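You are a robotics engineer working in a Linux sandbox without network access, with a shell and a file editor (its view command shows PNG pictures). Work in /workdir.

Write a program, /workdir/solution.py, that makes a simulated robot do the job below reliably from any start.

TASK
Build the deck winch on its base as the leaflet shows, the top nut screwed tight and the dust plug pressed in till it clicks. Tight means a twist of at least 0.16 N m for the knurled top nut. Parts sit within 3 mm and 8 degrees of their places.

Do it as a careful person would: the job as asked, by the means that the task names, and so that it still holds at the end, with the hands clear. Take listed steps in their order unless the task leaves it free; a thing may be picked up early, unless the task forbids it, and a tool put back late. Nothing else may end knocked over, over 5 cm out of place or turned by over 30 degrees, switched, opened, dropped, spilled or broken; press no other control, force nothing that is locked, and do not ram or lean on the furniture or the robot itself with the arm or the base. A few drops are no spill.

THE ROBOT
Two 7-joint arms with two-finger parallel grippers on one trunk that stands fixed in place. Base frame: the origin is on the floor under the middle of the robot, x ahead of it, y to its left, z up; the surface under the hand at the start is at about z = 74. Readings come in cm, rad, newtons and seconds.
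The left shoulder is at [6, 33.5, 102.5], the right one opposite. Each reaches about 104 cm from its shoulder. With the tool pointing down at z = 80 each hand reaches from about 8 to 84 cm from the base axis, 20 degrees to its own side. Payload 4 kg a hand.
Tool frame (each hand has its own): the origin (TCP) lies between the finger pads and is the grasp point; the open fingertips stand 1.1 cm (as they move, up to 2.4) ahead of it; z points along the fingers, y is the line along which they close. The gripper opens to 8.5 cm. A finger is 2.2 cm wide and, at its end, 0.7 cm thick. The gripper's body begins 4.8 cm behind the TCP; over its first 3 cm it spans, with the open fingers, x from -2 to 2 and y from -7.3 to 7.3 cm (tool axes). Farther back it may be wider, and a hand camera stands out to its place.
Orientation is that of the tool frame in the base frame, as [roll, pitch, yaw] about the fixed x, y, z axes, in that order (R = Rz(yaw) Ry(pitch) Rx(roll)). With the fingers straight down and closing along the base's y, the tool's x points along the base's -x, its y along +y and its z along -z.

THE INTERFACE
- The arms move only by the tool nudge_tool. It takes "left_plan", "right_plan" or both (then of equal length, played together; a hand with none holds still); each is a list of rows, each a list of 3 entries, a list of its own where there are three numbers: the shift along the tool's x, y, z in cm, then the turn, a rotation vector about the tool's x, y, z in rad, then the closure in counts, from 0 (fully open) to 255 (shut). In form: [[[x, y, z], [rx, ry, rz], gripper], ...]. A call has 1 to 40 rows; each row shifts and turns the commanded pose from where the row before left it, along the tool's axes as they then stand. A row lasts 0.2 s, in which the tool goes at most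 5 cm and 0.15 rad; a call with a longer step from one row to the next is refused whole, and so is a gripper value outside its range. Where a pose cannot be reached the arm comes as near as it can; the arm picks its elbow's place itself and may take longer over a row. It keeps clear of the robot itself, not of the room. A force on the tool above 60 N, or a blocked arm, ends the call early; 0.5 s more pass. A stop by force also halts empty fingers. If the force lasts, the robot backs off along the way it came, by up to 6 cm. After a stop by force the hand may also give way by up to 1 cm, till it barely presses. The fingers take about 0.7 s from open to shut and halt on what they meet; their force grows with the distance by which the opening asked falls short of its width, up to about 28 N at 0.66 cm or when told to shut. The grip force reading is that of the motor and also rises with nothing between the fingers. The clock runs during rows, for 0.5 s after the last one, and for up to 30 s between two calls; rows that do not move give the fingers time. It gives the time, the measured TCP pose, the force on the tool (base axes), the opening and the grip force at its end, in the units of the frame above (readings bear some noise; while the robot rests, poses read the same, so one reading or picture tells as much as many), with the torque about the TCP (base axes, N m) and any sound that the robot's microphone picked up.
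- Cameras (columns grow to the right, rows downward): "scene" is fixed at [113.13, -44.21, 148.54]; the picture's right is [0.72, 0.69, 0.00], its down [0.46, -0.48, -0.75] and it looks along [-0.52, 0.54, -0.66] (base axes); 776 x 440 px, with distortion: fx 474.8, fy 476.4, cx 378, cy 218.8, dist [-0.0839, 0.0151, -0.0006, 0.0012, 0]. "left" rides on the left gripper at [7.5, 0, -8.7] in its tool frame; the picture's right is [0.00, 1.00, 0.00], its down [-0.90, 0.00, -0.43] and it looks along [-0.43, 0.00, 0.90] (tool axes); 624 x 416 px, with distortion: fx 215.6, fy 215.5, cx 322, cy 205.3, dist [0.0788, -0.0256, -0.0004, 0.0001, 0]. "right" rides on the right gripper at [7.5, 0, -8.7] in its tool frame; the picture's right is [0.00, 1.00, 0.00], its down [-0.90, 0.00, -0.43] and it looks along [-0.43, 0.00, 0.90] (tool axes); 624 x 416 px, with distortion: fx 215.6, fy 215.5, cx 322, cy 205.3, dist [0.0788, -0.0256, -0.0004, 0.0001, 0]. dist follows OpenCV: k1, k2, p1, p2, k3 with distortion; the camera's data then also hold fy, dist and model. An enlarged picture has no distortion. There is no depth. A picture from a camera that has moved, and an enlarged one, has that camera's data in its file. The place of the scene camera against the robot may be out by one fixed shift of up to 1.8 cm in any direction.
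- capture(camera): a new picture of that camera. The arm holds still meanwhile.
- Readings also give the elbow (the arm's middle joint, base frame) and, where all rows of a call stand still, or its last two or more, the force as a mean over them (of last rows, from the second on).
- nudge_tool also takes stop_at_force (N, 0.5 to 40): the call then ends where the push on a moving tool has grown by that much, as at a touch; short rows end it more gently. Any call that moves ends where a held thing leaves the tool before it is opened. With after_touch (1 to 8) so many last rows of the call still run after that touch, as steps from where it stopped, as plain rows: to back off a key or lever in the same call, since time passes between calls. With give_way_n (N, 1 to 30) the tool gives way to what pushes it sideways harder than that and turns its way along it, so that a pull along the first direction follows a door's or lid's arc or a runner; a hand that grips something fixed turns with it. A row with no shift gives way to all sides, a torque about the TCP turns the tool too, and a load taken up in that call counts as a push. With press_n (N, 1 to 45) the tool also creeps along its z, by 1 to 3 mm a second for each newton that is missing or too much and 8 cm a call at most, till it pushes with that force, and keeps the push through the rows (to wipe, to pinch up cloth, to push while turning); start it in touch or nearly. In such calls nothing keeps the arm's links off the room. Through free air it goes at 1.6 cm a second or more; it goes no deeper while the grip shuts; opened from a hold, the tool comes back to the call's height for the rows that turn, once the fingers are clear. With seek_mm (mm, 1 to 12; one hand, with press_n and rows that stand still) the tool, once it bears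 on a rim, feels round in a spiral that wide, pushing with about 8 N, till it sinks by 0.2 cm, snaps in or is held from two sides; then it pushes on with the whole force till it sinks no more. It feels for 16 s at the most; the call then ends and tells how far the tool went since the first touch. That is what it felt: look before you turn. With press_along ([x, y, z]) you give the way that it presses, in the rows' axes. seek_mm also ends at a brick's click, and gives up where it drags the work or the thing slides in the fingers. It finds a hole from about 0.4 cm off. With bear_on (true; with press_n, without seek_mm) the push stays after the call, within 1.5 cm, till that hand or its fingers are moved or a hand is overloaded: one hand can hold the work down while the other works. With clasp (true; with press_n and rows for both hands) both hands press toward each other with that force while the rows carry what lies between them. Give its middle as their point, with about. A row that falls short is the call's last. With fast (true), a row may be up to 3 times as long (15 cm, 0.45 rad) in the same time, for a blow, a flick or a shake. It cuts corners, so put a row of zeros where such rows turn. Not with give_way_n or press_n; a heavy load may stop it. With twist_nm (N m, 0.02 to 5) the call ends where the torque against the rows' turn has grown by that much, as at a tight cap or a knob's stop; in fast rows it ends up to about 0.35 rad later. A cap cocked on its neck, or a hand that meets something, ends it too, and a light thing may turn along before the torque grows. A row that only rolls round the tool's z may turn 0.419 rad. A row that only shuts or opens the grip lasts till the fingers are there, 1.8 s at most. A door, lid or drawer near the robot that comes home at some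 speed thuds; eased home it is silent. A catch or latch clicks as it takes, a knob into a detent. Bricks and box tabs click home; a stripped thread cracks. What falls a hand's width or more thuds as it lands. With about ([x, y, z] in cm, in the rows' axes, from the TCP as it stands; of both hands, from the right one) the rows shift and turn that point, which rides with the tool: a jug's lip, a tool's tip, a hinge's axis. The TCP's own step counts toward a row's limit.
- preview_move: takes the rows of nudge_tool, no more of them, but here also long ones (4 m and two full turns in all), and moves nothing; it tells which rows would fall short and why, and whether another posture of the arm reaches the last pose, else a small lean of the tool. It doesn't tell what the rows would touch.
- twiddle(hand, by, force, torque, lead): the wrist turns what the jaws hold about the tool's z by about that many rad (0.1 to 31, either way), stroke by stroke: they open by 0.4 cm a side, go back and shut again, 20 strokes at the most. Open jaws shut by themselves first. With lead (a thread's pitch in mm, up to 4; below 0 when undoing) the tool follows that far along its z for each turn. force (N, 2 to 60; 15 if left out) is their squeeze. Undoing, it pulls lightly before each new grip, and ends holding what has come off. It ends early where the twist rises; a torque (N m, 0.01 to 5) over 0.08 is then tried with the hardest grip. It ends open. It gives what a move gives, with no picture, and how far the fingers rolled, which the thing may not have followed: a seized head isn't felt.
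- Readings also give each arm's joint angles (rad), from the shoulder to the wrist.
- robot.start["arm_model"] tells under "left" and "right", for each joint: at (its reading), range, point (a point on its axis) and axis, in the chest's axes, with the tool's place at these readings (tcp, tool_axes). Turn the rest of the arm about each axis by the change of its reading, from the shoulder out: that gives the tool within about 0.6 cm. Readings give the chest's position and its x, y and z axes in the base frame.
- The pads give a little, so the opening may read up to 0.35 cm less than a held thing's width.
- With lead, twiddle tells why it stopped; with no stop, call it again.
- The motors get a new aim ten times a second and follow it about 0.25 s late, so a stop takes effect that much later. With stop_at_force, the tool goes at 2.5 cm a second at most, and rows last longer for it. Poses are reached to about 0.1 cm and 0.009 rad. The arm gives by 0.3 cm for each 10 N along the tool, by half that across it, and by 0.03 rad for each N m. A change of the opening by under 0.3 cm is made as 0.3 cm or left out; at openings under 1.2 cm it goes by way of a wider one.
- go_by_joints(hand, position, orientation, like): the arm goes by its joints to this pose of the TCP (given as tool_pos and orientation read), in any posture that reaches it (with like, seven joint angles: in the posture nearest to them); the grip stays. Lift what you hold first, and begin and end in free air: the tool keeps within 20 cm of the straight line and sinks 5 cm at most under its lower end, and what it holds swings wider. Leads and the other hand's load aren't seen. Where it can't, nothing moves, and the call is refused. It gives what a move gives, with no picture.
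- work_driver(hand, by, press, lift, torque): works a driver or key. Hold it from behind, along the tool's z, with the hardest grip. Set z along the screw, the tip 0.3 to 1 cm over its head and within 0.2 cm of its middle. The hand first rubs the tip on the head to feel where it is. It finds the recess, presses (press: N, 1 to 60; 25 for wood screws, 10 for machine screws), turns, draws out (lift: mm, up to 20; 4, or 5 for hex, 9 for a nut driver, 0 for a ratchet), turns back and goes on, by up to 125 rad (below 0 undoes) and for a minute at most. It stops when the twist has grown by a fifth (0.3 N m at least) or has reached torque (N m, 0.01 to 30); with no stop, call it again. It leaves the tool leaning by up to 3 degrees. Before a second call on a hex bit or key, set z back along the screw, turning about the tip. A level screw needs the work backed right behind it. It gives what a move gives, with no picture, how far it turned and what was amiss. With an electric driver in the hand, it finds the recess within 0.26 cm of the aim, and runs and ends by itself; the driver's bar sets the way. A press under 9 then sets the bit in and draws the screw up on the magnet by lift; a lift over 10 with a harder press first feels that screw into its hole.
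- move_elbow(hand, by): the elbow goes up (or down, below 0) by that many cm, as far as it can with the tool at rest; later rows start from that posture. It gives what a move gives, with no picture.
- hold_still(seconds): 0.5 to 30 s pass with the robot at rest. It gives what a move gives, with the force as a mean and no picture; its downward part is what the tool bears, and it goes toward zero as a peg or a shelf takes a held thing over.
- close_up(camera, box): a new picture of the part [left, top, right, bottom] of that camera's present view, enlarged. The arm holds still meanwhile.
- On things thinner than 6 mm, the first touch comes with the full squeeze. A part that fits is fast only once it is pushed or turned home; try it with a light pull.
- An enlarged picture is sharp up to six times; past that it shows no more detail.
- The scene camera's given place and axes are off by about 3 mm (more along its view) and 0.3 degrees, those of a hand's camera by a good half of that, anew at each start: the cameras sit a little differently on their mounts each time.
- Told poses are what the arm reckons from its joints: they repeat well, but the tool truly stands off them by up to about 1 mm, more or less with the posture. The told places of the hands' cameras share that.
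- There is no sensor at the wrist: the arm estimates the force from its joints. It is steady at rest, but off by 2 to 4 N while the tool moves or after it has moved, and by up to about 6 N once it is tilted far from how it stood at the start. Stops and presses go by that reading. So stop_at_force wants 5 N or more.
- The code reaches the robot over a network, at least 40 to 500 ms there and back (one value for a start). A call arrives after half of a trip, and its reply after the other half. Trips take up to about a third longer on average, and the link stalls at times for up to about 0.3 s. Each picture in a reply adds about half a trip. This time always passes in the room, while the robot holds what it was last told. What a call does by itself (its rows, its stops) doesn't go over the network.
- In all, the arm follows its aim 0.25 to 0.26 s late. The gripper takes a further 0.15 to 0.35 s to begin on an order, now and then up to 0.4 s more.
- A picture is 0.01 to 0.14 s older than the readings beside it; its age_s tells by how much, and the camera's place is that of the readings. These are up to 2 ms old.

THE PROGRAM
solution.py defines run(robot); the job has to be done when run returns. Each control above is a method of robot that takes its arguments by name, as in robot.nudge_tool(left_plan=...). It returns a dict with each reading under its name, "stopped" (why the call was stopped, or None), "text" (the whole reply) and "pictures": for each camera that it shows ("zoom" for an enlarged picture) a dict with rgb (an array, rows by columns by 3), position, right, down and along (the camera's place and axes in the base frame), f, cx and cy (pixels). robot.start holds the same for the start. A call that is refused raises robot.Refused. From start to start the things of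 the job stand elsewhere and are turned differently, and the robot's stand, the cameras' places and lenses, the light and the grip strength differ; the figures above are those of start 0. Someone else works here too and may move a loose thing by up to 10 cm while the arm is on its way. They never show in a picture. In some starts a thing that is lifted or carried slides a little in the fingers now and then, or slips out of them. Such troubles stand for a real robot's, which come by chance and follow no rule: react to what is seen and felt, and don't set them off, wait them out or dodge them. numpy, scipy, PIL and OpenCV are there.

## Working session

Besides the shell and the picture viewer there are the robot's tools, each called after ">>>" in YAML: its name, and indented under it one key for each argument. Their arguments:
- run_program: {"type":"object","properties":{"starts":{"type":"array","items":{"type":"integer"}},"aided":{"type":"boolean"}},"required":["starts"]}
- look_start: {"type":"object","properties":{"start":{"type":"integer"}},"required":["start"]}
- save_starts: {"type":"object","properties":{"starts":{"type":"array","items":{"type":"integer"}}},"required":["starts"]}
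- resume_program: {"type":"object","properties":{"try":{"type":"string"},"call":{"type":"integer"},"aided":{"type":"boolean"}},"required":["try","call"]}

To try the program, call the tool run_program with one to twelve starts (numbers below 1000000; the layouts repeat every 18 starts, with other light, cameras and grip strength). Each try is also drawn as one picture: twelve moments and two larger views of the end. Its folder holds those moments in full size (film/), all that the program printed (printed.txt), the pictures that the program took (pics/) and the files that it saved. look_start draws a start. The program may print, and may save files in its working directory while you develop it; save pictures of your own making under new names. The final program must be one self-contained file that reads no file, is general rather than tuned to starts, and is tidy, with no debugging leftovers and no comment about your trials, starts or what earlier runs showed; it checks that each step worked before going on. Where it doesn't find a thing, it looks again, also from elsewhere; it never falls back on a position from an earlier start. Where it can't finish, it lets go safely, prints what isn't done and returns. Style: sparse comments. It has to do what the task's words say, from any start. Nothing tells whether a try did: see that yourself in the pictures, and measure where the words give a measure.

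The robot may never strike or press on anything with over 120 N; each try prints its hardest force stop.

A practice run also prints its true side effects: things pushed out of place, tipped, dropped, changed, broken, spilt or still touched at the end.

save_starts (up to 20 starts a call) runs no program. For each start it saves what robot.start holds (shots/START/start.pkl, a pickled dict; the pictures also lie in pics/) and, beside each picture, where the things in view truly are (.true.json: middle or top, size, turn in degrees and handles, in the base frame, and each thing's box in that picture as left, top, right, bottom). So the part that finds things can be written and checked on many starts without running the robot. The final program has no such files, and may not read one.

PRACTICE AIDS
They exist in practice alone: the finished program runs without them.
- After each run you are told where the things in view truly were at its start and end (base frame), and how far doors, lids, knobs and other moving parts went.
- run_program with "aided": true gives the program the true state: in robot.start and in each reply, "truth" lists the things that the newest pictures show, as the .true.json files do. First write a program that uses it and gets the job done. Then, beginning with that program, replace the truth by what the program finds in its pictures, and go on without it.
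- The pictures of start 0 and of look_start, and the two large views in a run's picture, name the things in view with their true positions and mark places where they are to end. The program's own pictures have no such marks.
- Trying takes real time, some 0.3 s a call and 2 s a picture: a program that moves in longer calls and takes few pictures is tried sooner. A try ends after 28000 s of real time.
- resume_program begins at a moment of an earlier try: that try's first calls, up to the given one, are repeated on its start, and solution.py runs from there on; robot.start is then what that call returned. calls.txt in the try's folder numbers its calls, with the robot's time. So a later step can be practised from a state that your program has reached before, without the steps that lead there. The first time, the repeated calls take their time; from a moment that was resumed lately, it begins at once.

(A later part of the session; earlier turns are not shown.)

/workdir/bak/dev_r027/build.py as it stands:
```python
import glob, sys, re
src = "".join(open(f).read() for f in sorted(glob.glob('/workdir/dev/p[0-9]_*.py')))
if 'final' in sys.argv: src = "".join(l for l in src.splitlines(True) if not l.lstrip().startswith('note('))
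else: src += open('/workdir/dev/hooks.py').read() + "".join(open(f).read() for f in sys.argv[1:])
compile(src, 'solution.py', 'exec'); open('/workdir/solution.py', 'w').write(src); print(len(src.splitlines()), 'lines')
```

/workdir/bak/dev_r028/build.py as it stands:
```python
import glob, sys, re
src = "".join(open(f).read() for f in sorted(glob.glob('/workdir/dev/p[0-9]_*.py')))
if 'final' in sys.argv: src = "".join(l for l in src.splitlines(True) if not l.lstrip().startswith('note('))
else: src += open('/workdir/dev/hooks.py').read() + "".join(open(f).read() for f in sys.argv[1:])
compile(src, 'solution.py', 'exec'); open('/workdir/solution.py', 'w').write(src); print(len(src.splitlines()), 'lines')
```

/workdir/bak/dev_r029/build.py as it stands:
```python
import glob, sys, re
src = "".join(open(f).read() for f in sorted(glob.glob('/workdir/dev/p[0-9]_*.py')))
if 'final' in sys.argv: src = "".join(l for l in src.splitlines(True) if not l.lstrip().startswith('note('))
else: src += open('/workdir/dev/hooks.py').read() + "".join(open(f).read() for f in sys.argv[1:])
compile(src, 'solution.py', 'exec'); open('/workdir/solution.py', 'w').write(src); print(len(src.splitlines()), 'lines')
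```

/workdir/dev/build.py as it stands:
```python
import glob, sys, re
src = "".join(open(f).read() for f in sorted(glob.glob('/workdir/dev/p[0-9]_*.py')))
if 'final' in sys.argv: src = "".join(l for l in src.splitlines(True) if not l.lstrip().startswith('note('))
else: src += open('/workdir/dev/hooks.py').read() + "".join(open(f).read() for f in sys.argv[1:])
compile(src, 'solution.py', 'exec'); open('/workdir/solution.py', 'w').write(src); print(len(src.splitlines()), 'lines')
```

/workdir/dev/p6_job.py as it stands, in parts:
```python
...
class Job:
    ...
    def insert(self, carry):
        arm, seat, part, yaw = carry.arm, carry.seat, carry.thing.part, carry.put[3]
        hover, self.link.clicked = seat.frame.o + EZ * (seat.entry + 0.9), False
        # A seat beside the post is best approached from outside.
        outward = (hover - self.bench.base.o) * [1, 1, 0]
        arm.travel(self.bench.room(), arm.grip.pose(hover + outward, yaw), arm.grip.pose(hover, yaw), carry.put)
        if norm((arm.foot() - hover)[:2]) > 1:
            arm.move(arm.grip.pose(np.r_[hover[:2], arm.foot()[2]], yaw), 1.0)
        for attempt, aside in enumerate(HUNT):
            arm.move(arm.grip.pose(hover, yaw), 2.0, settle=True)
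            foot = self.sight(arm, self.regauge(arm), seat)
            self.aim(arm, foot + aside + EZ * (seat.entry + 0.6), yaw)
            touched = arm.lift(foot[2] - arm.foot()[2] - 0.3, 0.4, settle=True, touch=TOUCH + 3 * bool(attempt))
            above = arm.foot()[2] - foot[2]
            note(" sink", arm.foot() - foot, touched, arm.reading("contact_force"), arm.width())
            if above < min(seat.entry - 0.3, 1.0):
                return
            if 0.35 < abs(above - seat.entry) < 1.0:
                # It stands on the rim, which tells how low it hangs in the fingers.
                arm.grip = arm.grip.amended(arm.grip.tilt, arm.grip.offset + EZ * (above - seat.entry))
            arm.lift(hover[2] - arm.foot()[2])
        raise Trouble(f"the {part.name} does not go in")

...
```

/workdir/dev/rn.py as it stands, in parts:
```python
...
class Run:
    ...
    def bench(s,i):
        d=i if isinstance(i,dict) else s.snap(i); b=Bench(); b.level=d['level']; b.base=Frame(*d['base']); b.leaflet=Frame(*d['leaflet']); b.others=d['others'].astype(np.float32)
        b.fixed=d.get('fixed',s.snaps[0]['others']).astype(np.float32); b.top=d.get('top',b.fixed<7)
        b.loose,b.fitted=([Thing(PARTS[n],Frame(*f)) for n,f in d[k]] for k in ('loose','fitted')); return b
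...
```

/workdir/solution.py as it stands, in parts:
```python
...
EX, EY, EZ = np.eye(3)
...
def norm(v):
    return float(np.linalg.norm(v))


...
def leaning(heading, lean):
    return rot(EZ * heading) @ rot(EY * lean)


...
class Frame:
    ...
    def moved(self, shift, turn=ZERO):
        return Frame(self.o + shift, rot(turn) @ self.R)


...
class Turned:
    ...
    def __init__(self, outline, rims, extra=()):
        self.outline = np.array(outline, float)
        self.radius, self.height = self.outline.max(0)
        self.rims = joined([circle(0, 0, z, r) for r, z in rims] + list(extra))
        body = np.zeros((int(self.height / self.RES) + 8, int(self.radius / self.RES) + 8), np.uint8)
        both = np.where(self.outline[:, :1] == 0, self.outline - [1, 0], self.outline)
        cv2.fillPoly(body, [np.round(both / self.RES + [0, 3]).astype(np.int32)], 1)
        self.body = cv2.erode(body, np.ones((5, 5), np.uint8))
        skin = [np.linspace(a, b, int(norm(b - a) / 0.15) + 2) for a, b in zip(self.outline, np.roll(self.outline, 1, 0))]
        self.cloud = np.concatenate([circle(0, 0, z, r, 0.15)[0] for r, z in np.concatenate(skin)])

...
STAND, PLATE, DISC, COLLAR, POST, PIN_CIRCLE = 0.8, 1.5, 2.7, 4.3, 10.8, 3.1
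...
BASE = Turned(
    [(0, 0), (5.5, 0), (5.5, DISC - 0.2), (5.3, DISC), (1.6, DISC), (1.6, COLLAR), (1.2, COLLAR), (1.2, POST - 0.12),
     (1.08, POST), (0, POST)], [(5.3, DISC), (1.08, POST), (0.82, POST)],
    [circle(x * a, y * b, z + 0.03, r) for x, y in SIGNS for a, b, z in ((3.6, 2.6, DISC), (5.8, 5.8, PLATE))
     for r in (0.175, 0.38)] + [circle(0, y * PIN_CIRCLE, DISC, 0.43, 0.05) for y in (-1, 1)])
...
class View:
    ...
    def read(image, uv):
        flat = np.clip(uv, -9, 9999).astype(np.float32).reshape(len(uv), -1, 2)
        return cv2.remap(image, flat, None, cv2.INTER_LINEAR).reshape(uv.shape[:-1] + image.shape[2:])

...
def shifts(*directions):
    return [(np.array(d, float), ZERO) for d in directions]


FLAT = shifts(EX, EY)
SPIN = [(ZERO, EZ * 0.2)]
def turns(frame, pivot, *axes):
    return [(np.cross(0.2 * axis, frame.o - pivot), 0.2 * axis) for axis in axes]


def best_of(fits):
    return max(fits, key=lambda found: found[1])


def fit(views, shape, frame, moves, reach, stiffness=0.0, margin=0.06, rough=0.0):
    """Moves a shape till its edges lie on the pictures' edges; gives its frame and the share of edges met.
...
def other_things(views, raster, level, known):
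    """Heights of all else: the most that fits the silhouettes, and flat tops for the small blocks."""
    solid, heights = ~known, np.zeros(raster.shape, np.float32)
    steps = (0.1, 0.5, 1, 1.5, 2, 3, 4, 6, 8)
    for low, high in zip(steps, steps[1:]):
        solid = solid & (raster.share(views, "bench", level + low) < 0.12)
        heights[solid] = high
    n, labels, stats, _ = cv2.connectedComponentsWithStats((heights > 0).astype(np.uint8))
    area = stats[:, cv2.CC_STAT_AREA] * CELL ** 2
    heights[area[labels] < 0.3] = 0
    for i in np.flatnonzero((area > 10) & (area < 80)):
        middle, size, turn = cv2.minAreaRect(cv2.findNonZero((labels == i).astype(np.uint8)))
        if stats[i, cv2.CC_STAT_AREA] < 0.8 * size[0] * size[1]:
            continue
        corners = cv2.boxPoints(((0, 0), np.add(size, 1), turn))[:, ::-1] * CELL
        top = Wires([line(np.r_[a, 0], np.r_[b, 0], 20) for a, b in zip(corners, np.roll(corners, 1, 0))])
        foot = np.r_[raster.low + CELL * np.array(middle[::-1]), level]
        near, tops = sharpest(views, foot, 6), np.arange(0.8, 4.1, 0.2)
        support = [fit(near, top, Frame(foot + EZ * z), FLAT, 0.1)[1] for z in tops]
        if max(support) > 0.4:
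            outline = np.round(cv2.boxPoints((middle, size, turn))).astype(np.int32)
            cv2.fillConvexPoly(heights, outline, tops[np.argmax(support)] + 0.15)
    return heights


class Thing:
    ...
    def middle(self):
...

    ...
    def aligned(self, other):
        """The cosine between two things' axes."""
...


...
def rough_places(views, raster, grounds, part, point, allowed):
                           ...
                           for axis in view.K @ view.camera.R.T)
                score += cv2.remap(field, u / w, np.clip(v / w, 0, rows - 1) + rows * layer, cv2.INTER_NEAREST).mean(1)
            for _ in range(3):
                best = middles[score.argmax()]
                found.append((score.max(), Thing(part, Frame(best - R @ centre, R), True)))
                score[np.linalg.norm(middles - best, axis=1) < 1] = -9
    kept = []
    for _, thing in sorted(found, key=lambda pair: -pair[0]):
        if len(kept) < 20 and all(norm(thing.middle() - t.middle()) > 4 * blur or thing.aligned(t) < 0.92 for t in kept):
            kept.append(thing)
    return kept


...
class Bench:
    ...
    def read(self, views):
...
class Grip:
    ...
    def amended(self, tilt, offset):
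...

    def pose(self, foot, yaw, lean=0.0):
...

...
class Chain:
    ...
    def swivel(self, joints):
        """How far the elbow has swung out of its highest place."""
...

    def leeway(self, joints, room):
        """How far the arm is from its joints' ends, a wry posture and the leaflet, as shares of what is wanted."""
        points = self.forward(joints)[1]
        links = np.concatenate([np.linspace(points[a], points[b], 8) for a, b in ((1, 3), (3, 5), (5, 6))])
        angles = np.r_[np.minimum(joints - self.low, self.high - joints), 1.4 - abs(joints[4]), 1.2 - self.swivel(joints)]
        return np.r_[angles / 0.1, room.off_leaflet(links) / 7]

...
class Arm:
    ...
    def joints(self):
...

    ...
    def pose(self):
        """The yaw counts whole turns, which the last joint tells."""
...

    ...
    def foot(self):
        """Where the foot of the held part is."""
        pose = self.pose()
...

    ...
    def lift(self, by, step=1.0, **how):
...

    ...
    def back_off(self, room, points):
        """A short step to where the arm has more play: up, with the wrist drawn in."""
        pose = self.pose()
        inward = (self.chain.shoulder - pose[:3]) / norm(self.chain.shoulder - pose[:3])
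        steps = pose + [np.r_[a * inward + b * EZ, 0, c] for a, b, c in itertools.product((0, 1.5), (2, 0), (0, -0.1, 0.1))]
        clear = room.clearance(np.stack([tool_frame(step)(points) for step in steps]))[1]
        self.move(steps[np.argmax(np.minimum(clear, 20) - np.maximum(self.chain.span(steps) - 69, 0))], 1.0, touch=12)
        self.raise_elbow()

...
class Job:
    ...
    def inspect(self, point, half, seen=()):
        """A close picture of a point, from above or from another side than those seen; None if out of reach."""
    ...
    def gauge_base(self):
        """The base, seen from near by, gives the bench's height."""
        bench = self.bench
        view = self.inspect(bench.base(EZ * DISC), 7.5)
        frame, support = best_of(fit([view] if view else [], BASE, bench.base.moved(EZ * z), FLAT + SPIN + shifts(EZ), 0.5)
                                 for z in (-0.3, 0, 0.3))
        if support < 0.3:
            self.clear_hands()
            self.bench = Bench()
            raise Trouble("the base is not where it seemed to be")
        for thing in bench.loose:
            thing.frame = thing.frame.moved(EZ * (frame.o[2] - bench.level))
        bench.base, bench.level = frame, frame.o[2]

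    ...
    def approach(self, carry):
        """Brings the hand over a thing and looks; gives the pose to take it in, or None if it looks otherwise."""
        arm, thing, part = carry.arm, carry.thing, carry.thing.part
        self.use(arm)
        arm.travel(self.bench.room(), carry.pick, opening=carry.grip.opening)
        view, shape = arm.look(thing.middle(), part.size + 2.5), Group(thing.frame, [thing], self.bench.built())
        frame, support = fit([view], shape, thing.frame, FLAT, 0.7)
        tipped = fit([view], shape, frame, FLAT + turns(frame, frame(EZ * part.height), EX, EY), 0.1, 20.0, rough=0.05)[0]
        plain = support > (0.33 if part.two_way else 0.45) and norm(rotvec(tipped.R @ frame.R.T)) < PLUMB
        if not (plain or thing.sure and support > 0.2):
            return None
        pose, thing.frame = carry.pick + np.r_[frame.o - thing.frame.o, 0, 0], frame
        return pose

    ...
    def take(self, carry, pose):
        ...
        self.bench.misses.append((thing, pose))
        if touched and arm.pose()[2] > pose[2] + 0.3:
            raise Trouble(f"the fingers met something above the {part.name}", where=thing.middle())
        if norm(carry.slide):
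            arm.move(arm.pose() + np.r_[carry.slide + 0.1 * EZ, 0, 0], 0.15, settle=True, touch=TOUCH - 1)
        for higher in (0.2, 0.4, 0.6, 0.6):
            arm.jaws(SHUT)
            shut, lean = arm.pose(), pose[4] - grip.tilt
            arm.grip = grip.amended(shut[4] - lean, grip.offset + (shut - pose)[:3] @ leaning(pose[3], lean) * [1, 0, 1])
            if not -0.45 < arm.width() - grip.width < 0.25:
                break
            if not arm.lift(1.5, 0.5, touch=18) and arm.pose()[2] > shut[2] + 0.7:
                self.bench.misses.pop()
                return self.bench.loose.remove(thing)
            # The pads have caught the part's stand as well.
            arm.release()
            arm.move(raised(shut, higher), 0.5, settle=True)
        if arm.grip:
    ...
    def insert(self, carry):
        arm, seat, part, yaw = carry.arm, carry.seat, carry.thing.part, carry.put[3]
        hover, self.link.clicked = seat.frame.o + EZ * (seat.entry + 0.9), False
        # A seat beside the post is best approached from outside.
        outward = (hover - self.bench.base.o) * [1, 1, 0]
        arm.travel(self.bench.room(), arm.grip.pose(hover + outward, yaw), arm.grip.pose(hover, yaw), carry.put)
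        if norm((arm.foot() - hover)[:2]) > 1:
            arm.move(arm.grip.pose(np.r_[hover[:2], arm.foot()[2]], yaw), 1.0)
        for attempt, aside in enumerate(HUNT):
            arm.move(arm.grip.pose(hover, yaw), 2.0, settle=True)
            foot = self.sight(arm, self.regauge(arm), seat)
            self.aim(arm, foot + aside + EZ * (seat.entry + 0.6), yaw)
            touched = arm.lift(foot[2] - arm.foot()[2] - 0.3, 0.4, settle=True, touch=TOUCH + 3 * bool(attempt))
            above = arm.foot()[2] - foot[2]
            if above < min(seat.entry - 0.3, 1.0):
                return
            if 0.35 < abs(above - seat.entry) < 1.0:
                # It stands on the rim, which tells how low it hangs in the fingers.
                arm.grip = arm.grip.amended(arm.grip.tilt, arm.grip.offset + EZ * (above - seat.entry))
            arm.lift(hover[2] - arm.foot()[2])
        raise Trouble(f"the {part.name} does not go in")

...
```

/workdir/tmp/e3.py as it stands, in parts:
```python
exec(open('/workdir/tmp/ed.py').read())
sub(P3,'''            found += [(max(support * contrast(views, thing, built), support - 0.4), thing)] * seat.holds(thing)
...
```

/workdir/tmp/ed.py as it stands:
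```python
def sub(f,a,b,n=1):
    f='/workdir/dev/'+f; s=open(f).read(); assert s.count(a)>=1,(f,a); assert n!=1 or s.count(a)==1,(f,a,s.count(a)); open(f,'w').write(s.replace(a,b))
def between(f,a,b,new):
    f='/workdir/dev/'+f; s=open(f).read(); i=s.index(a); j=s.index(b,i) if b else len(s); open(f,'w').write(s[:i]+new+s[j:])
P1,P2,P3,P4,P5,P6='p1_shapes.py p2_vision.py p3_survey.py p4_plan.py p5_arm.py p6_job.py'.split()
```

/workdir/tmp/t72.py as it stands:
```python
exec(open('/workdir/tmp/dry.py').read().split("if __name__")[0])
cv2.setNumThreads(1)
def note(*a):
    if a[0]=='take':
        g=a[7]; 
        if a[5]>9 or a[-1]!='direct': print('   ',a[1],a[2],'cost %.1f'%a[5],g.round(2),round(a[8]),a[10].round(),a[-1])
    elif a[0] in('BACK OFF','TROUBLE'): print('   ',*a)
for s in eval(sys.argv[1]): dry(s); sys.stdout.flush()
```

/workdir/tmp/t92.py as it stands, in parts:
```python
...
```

```bash
cd /workdir; cat > tmp/e4.py <<'E'
exec(open('/workdir/tmp/ed.py').read())
sub(P1,'''        skin = [np.linspace(a, b, int(norm(b - a) / 0.15) + 2) for a, b in zip(self.outline, np.roll(self.outline, 1, 0))]
''','''        sides = zip(self.outline, np.roll(self.outline, 1, 0))
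        skin = [np.linspace(a, b, int(norm(b - a) / 0.15) + 2) for a, b in sides]
''')
sub(P3,'''        if len(kept) < 20 and all(norm(thing.middle() - t.middle()) > 4 * blur or thing.aligned(t) < 0.92 for t in kept):
''','''        if len(kept) < 20 and all(norm(thing.middle() - other.middle()) > 4 * blur or thing.aligned(other) < 0.92
                                  for other in kept):
''')
sub(P4,'''        angles = np.r_[np.minimum(joints - self.low, self.high - joints), 1.4 - abs(joints[4]), 1.2 - self.swivel(joints)]
''','''        ends = np.minimum(joints - self.low, self.high - joints)
        angles = np.r_[ends, 1.4 - abs(joints[4]), 1.2 - self.swivel(joints)]
''')
sub(P5,'''        steps = pose + [np.r_[a * inward + b * EZ, 0, c] for a, b, c in itertools.product((0, 1.5), (2, 0), (0, -0.1, 0.1))]
''','''        steps = pose + [np.r_[back * inward + up * EZ, 0, tilt]
                        for back, up, tilt in itertools.product((0, 1.5), (2, 0), (0, -0.1, 0.1))]
''')
sub(P6,'''        view = self.inspect(bench.base(EZ * DISC), 7.5)
        frame, support = best_of(fit([view] if view else [], BASE, bench.base.moved(EZ * z), FLAT + SPIN + shifts(EZ), 0.5)
                                 for z in (-0.3, 0, 0.3))
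''','''        view = self.inspect(bench.base(EZ * DISC), 7.5)
        views, moves = [view] if view else [], FLAT + SPIN + shifts(EZ)
        frame, support = best_of(fit(views, BASE, bench.base.moved(EZ * z), moves, 0.5) for z in (-0.3, 0, 0.3))
''')
sub(P6,'''        tipped = fit([view], shape, frame, FLAT + turns(frame, frame(EZ * part.height), EX, EY), 0.1, 20.0, rough=0.05)[0]
''','''        moves = FLAT + turns(frame, frame(EZ * part.height), EX, EY)
        tipped = fit([view], shape, frame, moves, 0.1, 20.0, rough=0.05)[0]
''')
sub(P6,'''            arm.grip = grip.amended(shut[4] - lean, grip.offset + (shut - pose)[:3] @ leaning(pose[3], lean) * [1, 0, 1])
''','''            astray = (shut - pose)[:3] @ leaning(pose[3], lean)
            arm.grip = grip.amended(shut[4] - lean, grip.offset + astray * [1, 0, 1])
''')
E
python3 tmp/e4.py; python3 dev/build.py final; awk 'length>120 {print FNR": "$0}' solution.py; sed -n 1,58p solution.py; sed -n 204,258p solution.py; python3 - <<'E'
import ast,re,collections
src=open('/workdir/solution.py').read(); t=ast.parse(src)
words=collections.Counter(re.findall(r'[A-Za-z_]\w*',src))
names={n.name for n in ast.walk(t) if isinstance(n,(ast.FunctionDef,ast.ClassDef))}|{n.id for n in ast.walk(t) if isinstance(n,ast.Name) and isinstance(n.ctx,ast.Store)}|{n.attr for n in ast.walk(t) if isinstance(n,ast.Attribute) and isinstance(n.ctx,ast.Store)}
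print('used once:',[n for n in names if words[n]==1])
for f in ast.walk(t):
    if isinstance(f,ast.FunctionDef):
        st={n.id for n in ast.walk(f) if isinstance(n,ast.Name) and isinstance(n.ctx,ast.Store)}|{a.arg for a in f.args.args}
        ld={n.id for n in ast.walk(f) if isinstance(n,ast.Name) and isinstance(n.ctx,ast.Load)}
        if st-ld-{'_','self'}: print(f.name,st-ld-{'_','self'})
E
```

```text
1795 lines
"""Builds the deck winch as its leaflet shows. Lengths in cm, angles in rad."""
import collections
import functools
import itertools
import math

import cv2
import numpy as np

EX, EY, EZ = np.eye(3)
ZERO = np.zeros(3)
DOWN = np.diag([-1.0, 1.0, -1.0])
DEG = math.pi / 180
SIDE = {"left": 1, "right": -1}


class Trouble(Exception):
    """Something went wrong that another attempt may mend; the weight is what it takes of the patience."""

    def __init__(self, what, weight=1, where=None):
        super().__init__(what)
        self.weight, self.where = weight, where


class GiveUp(Exception):
    """The job cannot be finished."""


def norm(v):
    return float(np.linalg.norm(v))


def rot(vector):
    return cv2.Rodrigues(np.asarray(vector, float))[0]


def rotvec(R):
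    v = np.array([R[2, 1] - R[1, 2], R[0, 2] - R[2, 0], R[1, 0] - R[0, 1]]) / 2
    return v * math.atan2(norm(v), (np.trace(R) - 1) / 2) / max(norm(v), 1e-12)


def attitude(yaw, tilt):
    """Tool axes with the jaws' line level; a positive tilt lifts the camera's side."""
    return rot(EZ * yaw) @ DOWN @ rot(EY * tilt)


def leaning(heading, lean):
    return rot(EZ * heading) @ rot(EY * lean)


def wrap(angle):
    return (angle + math.pi) % (2 * math.pi) - math.pi


class Frame:
    def __init__(self, o, R=np.eye(3)):
        self.o, self.R = np.array(o, float), R


STAND, PLATE, DISC, COLLAR, POST, PIN_CIRCLE = 0.8, 1.5, 2.7, 4.3, 10.8, 3.1
SIGNS = list(itertools.product((-1, 1), repeat=2))
BASE = Turned(
    [(0, 0), (5.5, 0), (5.5, DISC - 0.2), (5.3, DISC), (1.6, DISC), (1.6, COLLAR), (1.2, COLLAR), (1.2, POST - 0.12),
     (1.08, POST), (0, POST)], [(5.3, DISC), (1.08, POST), (0.82, POST)],
    [circle(x * a, y * b, z + 0.03, r) for x, y in SIGNS for a, b, z in ((3.6, 2.6, DISC), (5.8, 5.8, PLATE))
     for r in (0.175, 0.38)] + [circle(0, y * PIN_CIRCLE, DISC, 0.43, 0.05) for y in (-1, 1)])

# The leaflet's frame lies mid-way along its foot, with x pointing to the reader.
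SHEET_HALF, SHEET_RUN, SHEET_TOP, SHEET_DEPTH = 21.0, 13.6, 26.5, 19.3
SHEET = Wires([line((0, -SHEET_HALF, 0.1), (0, SHEET_HALF, 0.1), 60),
               line((-SHEET_RUN, -SHEET_HALF, SHEET_TOP), (-SHEET_RUN, SHEET_HALF, SHEET_TOP), 20)]
              + [line((0, y, 0.1), (-SHEET_RUN, y, SHEET_TOP), 40) for y in (-SHEET_HALF, SHEET_HALF)])
SHEET_BULK = np.array([(x + (-SHEET_RUN - x) * k, y, (SHEET_TOP + 1) * k) for x in (0.7, -SHEET_DEPTH - 1)
                       for k in np.linspace(0, 1, 12) for y in np.linspace(-SHEET_HALF - 1, SHEET_HALF + 1, 18)])

OPEN, SHUT = 8.53, -0.1


def tip_ahead(width):
    """How far the fingertips stand ahead of the TCP at an opening."""
    return math.sqrt(5.75 ** 2 - (3.7 - (OPEN - width) / 2) ** 2) - 3.3


def bite(x, depth):
    """How far, up to half a cm, a point behind the fingertips lies inside the pads' faces; their corners are round."""
    return 0.5 - np.hypot(np.maximum(abs(x) - 0.6, 0), np.maximum(0.5 - depth, 0))


def hand_boxes(width):
    """The hand as (low, high) corners in the tool frame; the pads come first."""
    h, t = width / 2, tip_ahead(width)
    finger = [(1.1, h, h + 0.7, t - 3.75, t), (0.85, h + 0.7, h + 1.4, t - 3.75, t - 0.7),
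              (1.4, h + 0.1, h + 2.0, t - 5.2, t - 3.6), (1.4, h + 1.4, h + 3.2, t - 10, t - 4.1)]
    for k in (0.2, 0.5, 0.8):
        y, z = (h + 0.75) * (1 - k) + 1.32 * k, (t - 4.44) * (1 - k) - 7.75 * k
        finger.append((1.95, y - 0.75, y + 0.9, z - 0.9, z + 0.9))
    boxes = [((-x, min(s * y0, s * y1), z0), (x, max(s * y0, s * y1), z1))
             for x, y0, y1, z0, z1 in finger for s in (-1, 1)]
    boxes += [((-2, -4.4, -9), (2, 4.4, -6.1)), ((-3.2, -2, -9), (3.2, 2, -6.9)), ((-3.8, -4.3, -22), (3.8, 4.3, -8.6)),
              ((-5.3, -1.6, -12.3), (-2.9, 1.6, -8.4)), ((3, -4.6, -16), (7.7, 4.6, -13.3)),
              ((3, -1.3, -12.5), (9.8, 1.3, -8.2))]
    return np.array(boxes, float)


def pad_edges(width):
    h, t, edges = width / 2, tip_ahead(width), []
    for s in (-1, 1):
        edges += [line((-1.1, s * h, t - 0.7), (-1.1, s * h, t - 3.7), 25),
                  line((-0.55, s * h, t), (0.55, s * h, t), 12),
                  line((0.97, s * (h + 0.1), t - 0.14), (0.97, s * (h + 0.6), t - 0.14), 25),
                  line((1.1, s * (h + 0.7), t - 0.5), (1.1, s * (h + 0.7), t - 3.7), 20),
                  line((1.1, s * (h + 0.2), t - 3.75), (1.1, s * (h + 0.7), t - 3.75), 15)]
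    return Wires(edges)
used once: ['__call__', '__matmul__']
other_things {'n'}
edges {'eye'}
insert {'touched'}
```

```bash
cd /workdir; (python3 tmp/t72.py "range(1,18,3)" > tmp/dry1.txt 2>&1 & python3 tmp/t92.py "025_*" > tmp/o2.txt 2>&1; wait); tail -20 tmp/dry1.txt; tail -14 tmp/o2.txt | cut -c1-200
```

```text
   elbow right 34 0
layout 1 calls 247 clock 450 cpu 9.2
   elbow right 32 2
    gear right cost 12.0 [0.74 0.   2.66] 33 [-150.   33.] direct
layout 4 calls 250 clock 461 cpu 10.3
   elbow right 29 2
layout 7 calls 245 clock 443 cpu 8.7
   elbow right 28 1
    gear right cost 1.2 [0.39 0.   2.72] 12 [-240.   12.] 
    gear right cost 11.2 [0.74 0.   2.66] 33 [-150.   33.] direct
layout 10 calls 261 clock 476 cpu 11.6
   elbow left 32 1
layout 13 calls 244 clock 440 cpu 9.1
   elbow left 27 1
    gear left cost 11.4 [0.74 0.   2.66] 33 [120.  33.] direct
    gear left cost 7.0 [-0.29  0.    3.14] 12 [180.  12.] 
layout 16 calls 259 clock 468 cpu 11.8
025_start36 missing [] doubtful []
025_start37 missing [] doubtful []
025_start38 missing [] doubtful []
025_start39 missing [] doubtful []
025_start40 missing [] doubtful []
025_start41 missing [] doubtful []
025_start42 missing [] doubtful []
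025_start43 missing [] doubtful []
025_start44 missing [] doubtful []
025_start45 missing [] doubtful []
025_start46 missing [] doubtful []
025_start47 missing [] doubtful []
```

```bash
cd /workdir; cat > tmp/e5.py <<'E'
exec(open('/workdir/tmp/ed.py').read())
sub(P3,"    n, labels, stats, _ = cv2.connectedComponentsWithStats((heights > 0)","    _, labels, stats, _ = cv2.connectedComponentsWithStats((heights > 0)")
sub(P6,"            touched = arm.lift(foot[2] - arm.foot()[2] - 0.3,","            arm.lift(foot[2] - arm.foot()[2] - 0.3,")
sub(P6,'note(" sink", arm.foot() - foot, touched, ','note(" sink", arm.foot() - foot, ')
E
python3 tmp/e5.py; python3 dev/build.py final; grep -n '\] \* ' solution.py | grep -v "np\.\|EZ\|CELL" | cut -c1-140; grep -n "#" solution.py | cut -c1-140; python3 tmp/t72.py "[2]" | tail -2; cp solution.py bak/final_r032.py; mkdir -p bak/dev_r032; cp dev/*.py bak/dev_r032/
```

```text
1795 lines
113:        q = points[:, None] + rays[:, None] * steps[..., None]
337:        strokes = self.pixels(frame(points[:, None] + tangents[:, None] * [[-0.15], [0.15]]))
363:        normal = along[:, ::-1] * [1, -1]
365:        at = uv[:, None] + normal[:, None] * offsets[:, None]
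564:        if stats[i, cv2.CC_STAT_AREA] < 0.8 * size[0] * size[1]:
656:        laid = Thing(part, Frame(thing.middle() - R[:, 2] * part.height / 2, R), True)
1046:        via += chance.normal(size=5) * [6, 6, 0, 0, 0.25] * (attempt > tries / 4)
1304:        rows += [[[0, 0, 0], [0, 0, 0], self.closure]] * (3 * settle)
1372:        bulge = lens["f"] / z * (1 + lens["dist"][0] * (x * x + y * y) / z ** 2)
1387:        frame, support = best_of(fit([view], pads, Frame(mount.R[:, 2] * depth), shifts(*mount.R.T), 0.5)
213:# The leaflet's frame lies mid-way along its foot, with x pointing to the reader.
261:# ---------------------------------------------------------------- pictures
441:# ---------------------------------------------------------------- finding things
833:# ---------------------------------------------------------------- planning
904:    # A lying pin is so low that slanted pads reach it with a corner only.
1095:    # A ring's own width keeps the fingers off the post that it goes down.
1192:        # Places across the thing, each as deep as two gaps allow and then higher.
1215:# ---------------------------------------------------------------- the arms
1405:# ---------------------------------------------------------------- the job
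1408:# Heights of each part's foot over the bench: when it rests in its place, and as it begins to enter.
1446:    # -- looking
1568:    # -- handling
1577:        # The pads' edges are rounded, so a thin thing is taken as deep as the ground lets them go.
1595:            # The pads have caught the part's stand as well.
1612:        # A seat beside the post is best approached from outside.
1626:                # It stands on the rim, which tells how low it hangs in the fingers.
1752:    # -- the whole
layout 2 calls 245 clock 447 cpu 7.4
```

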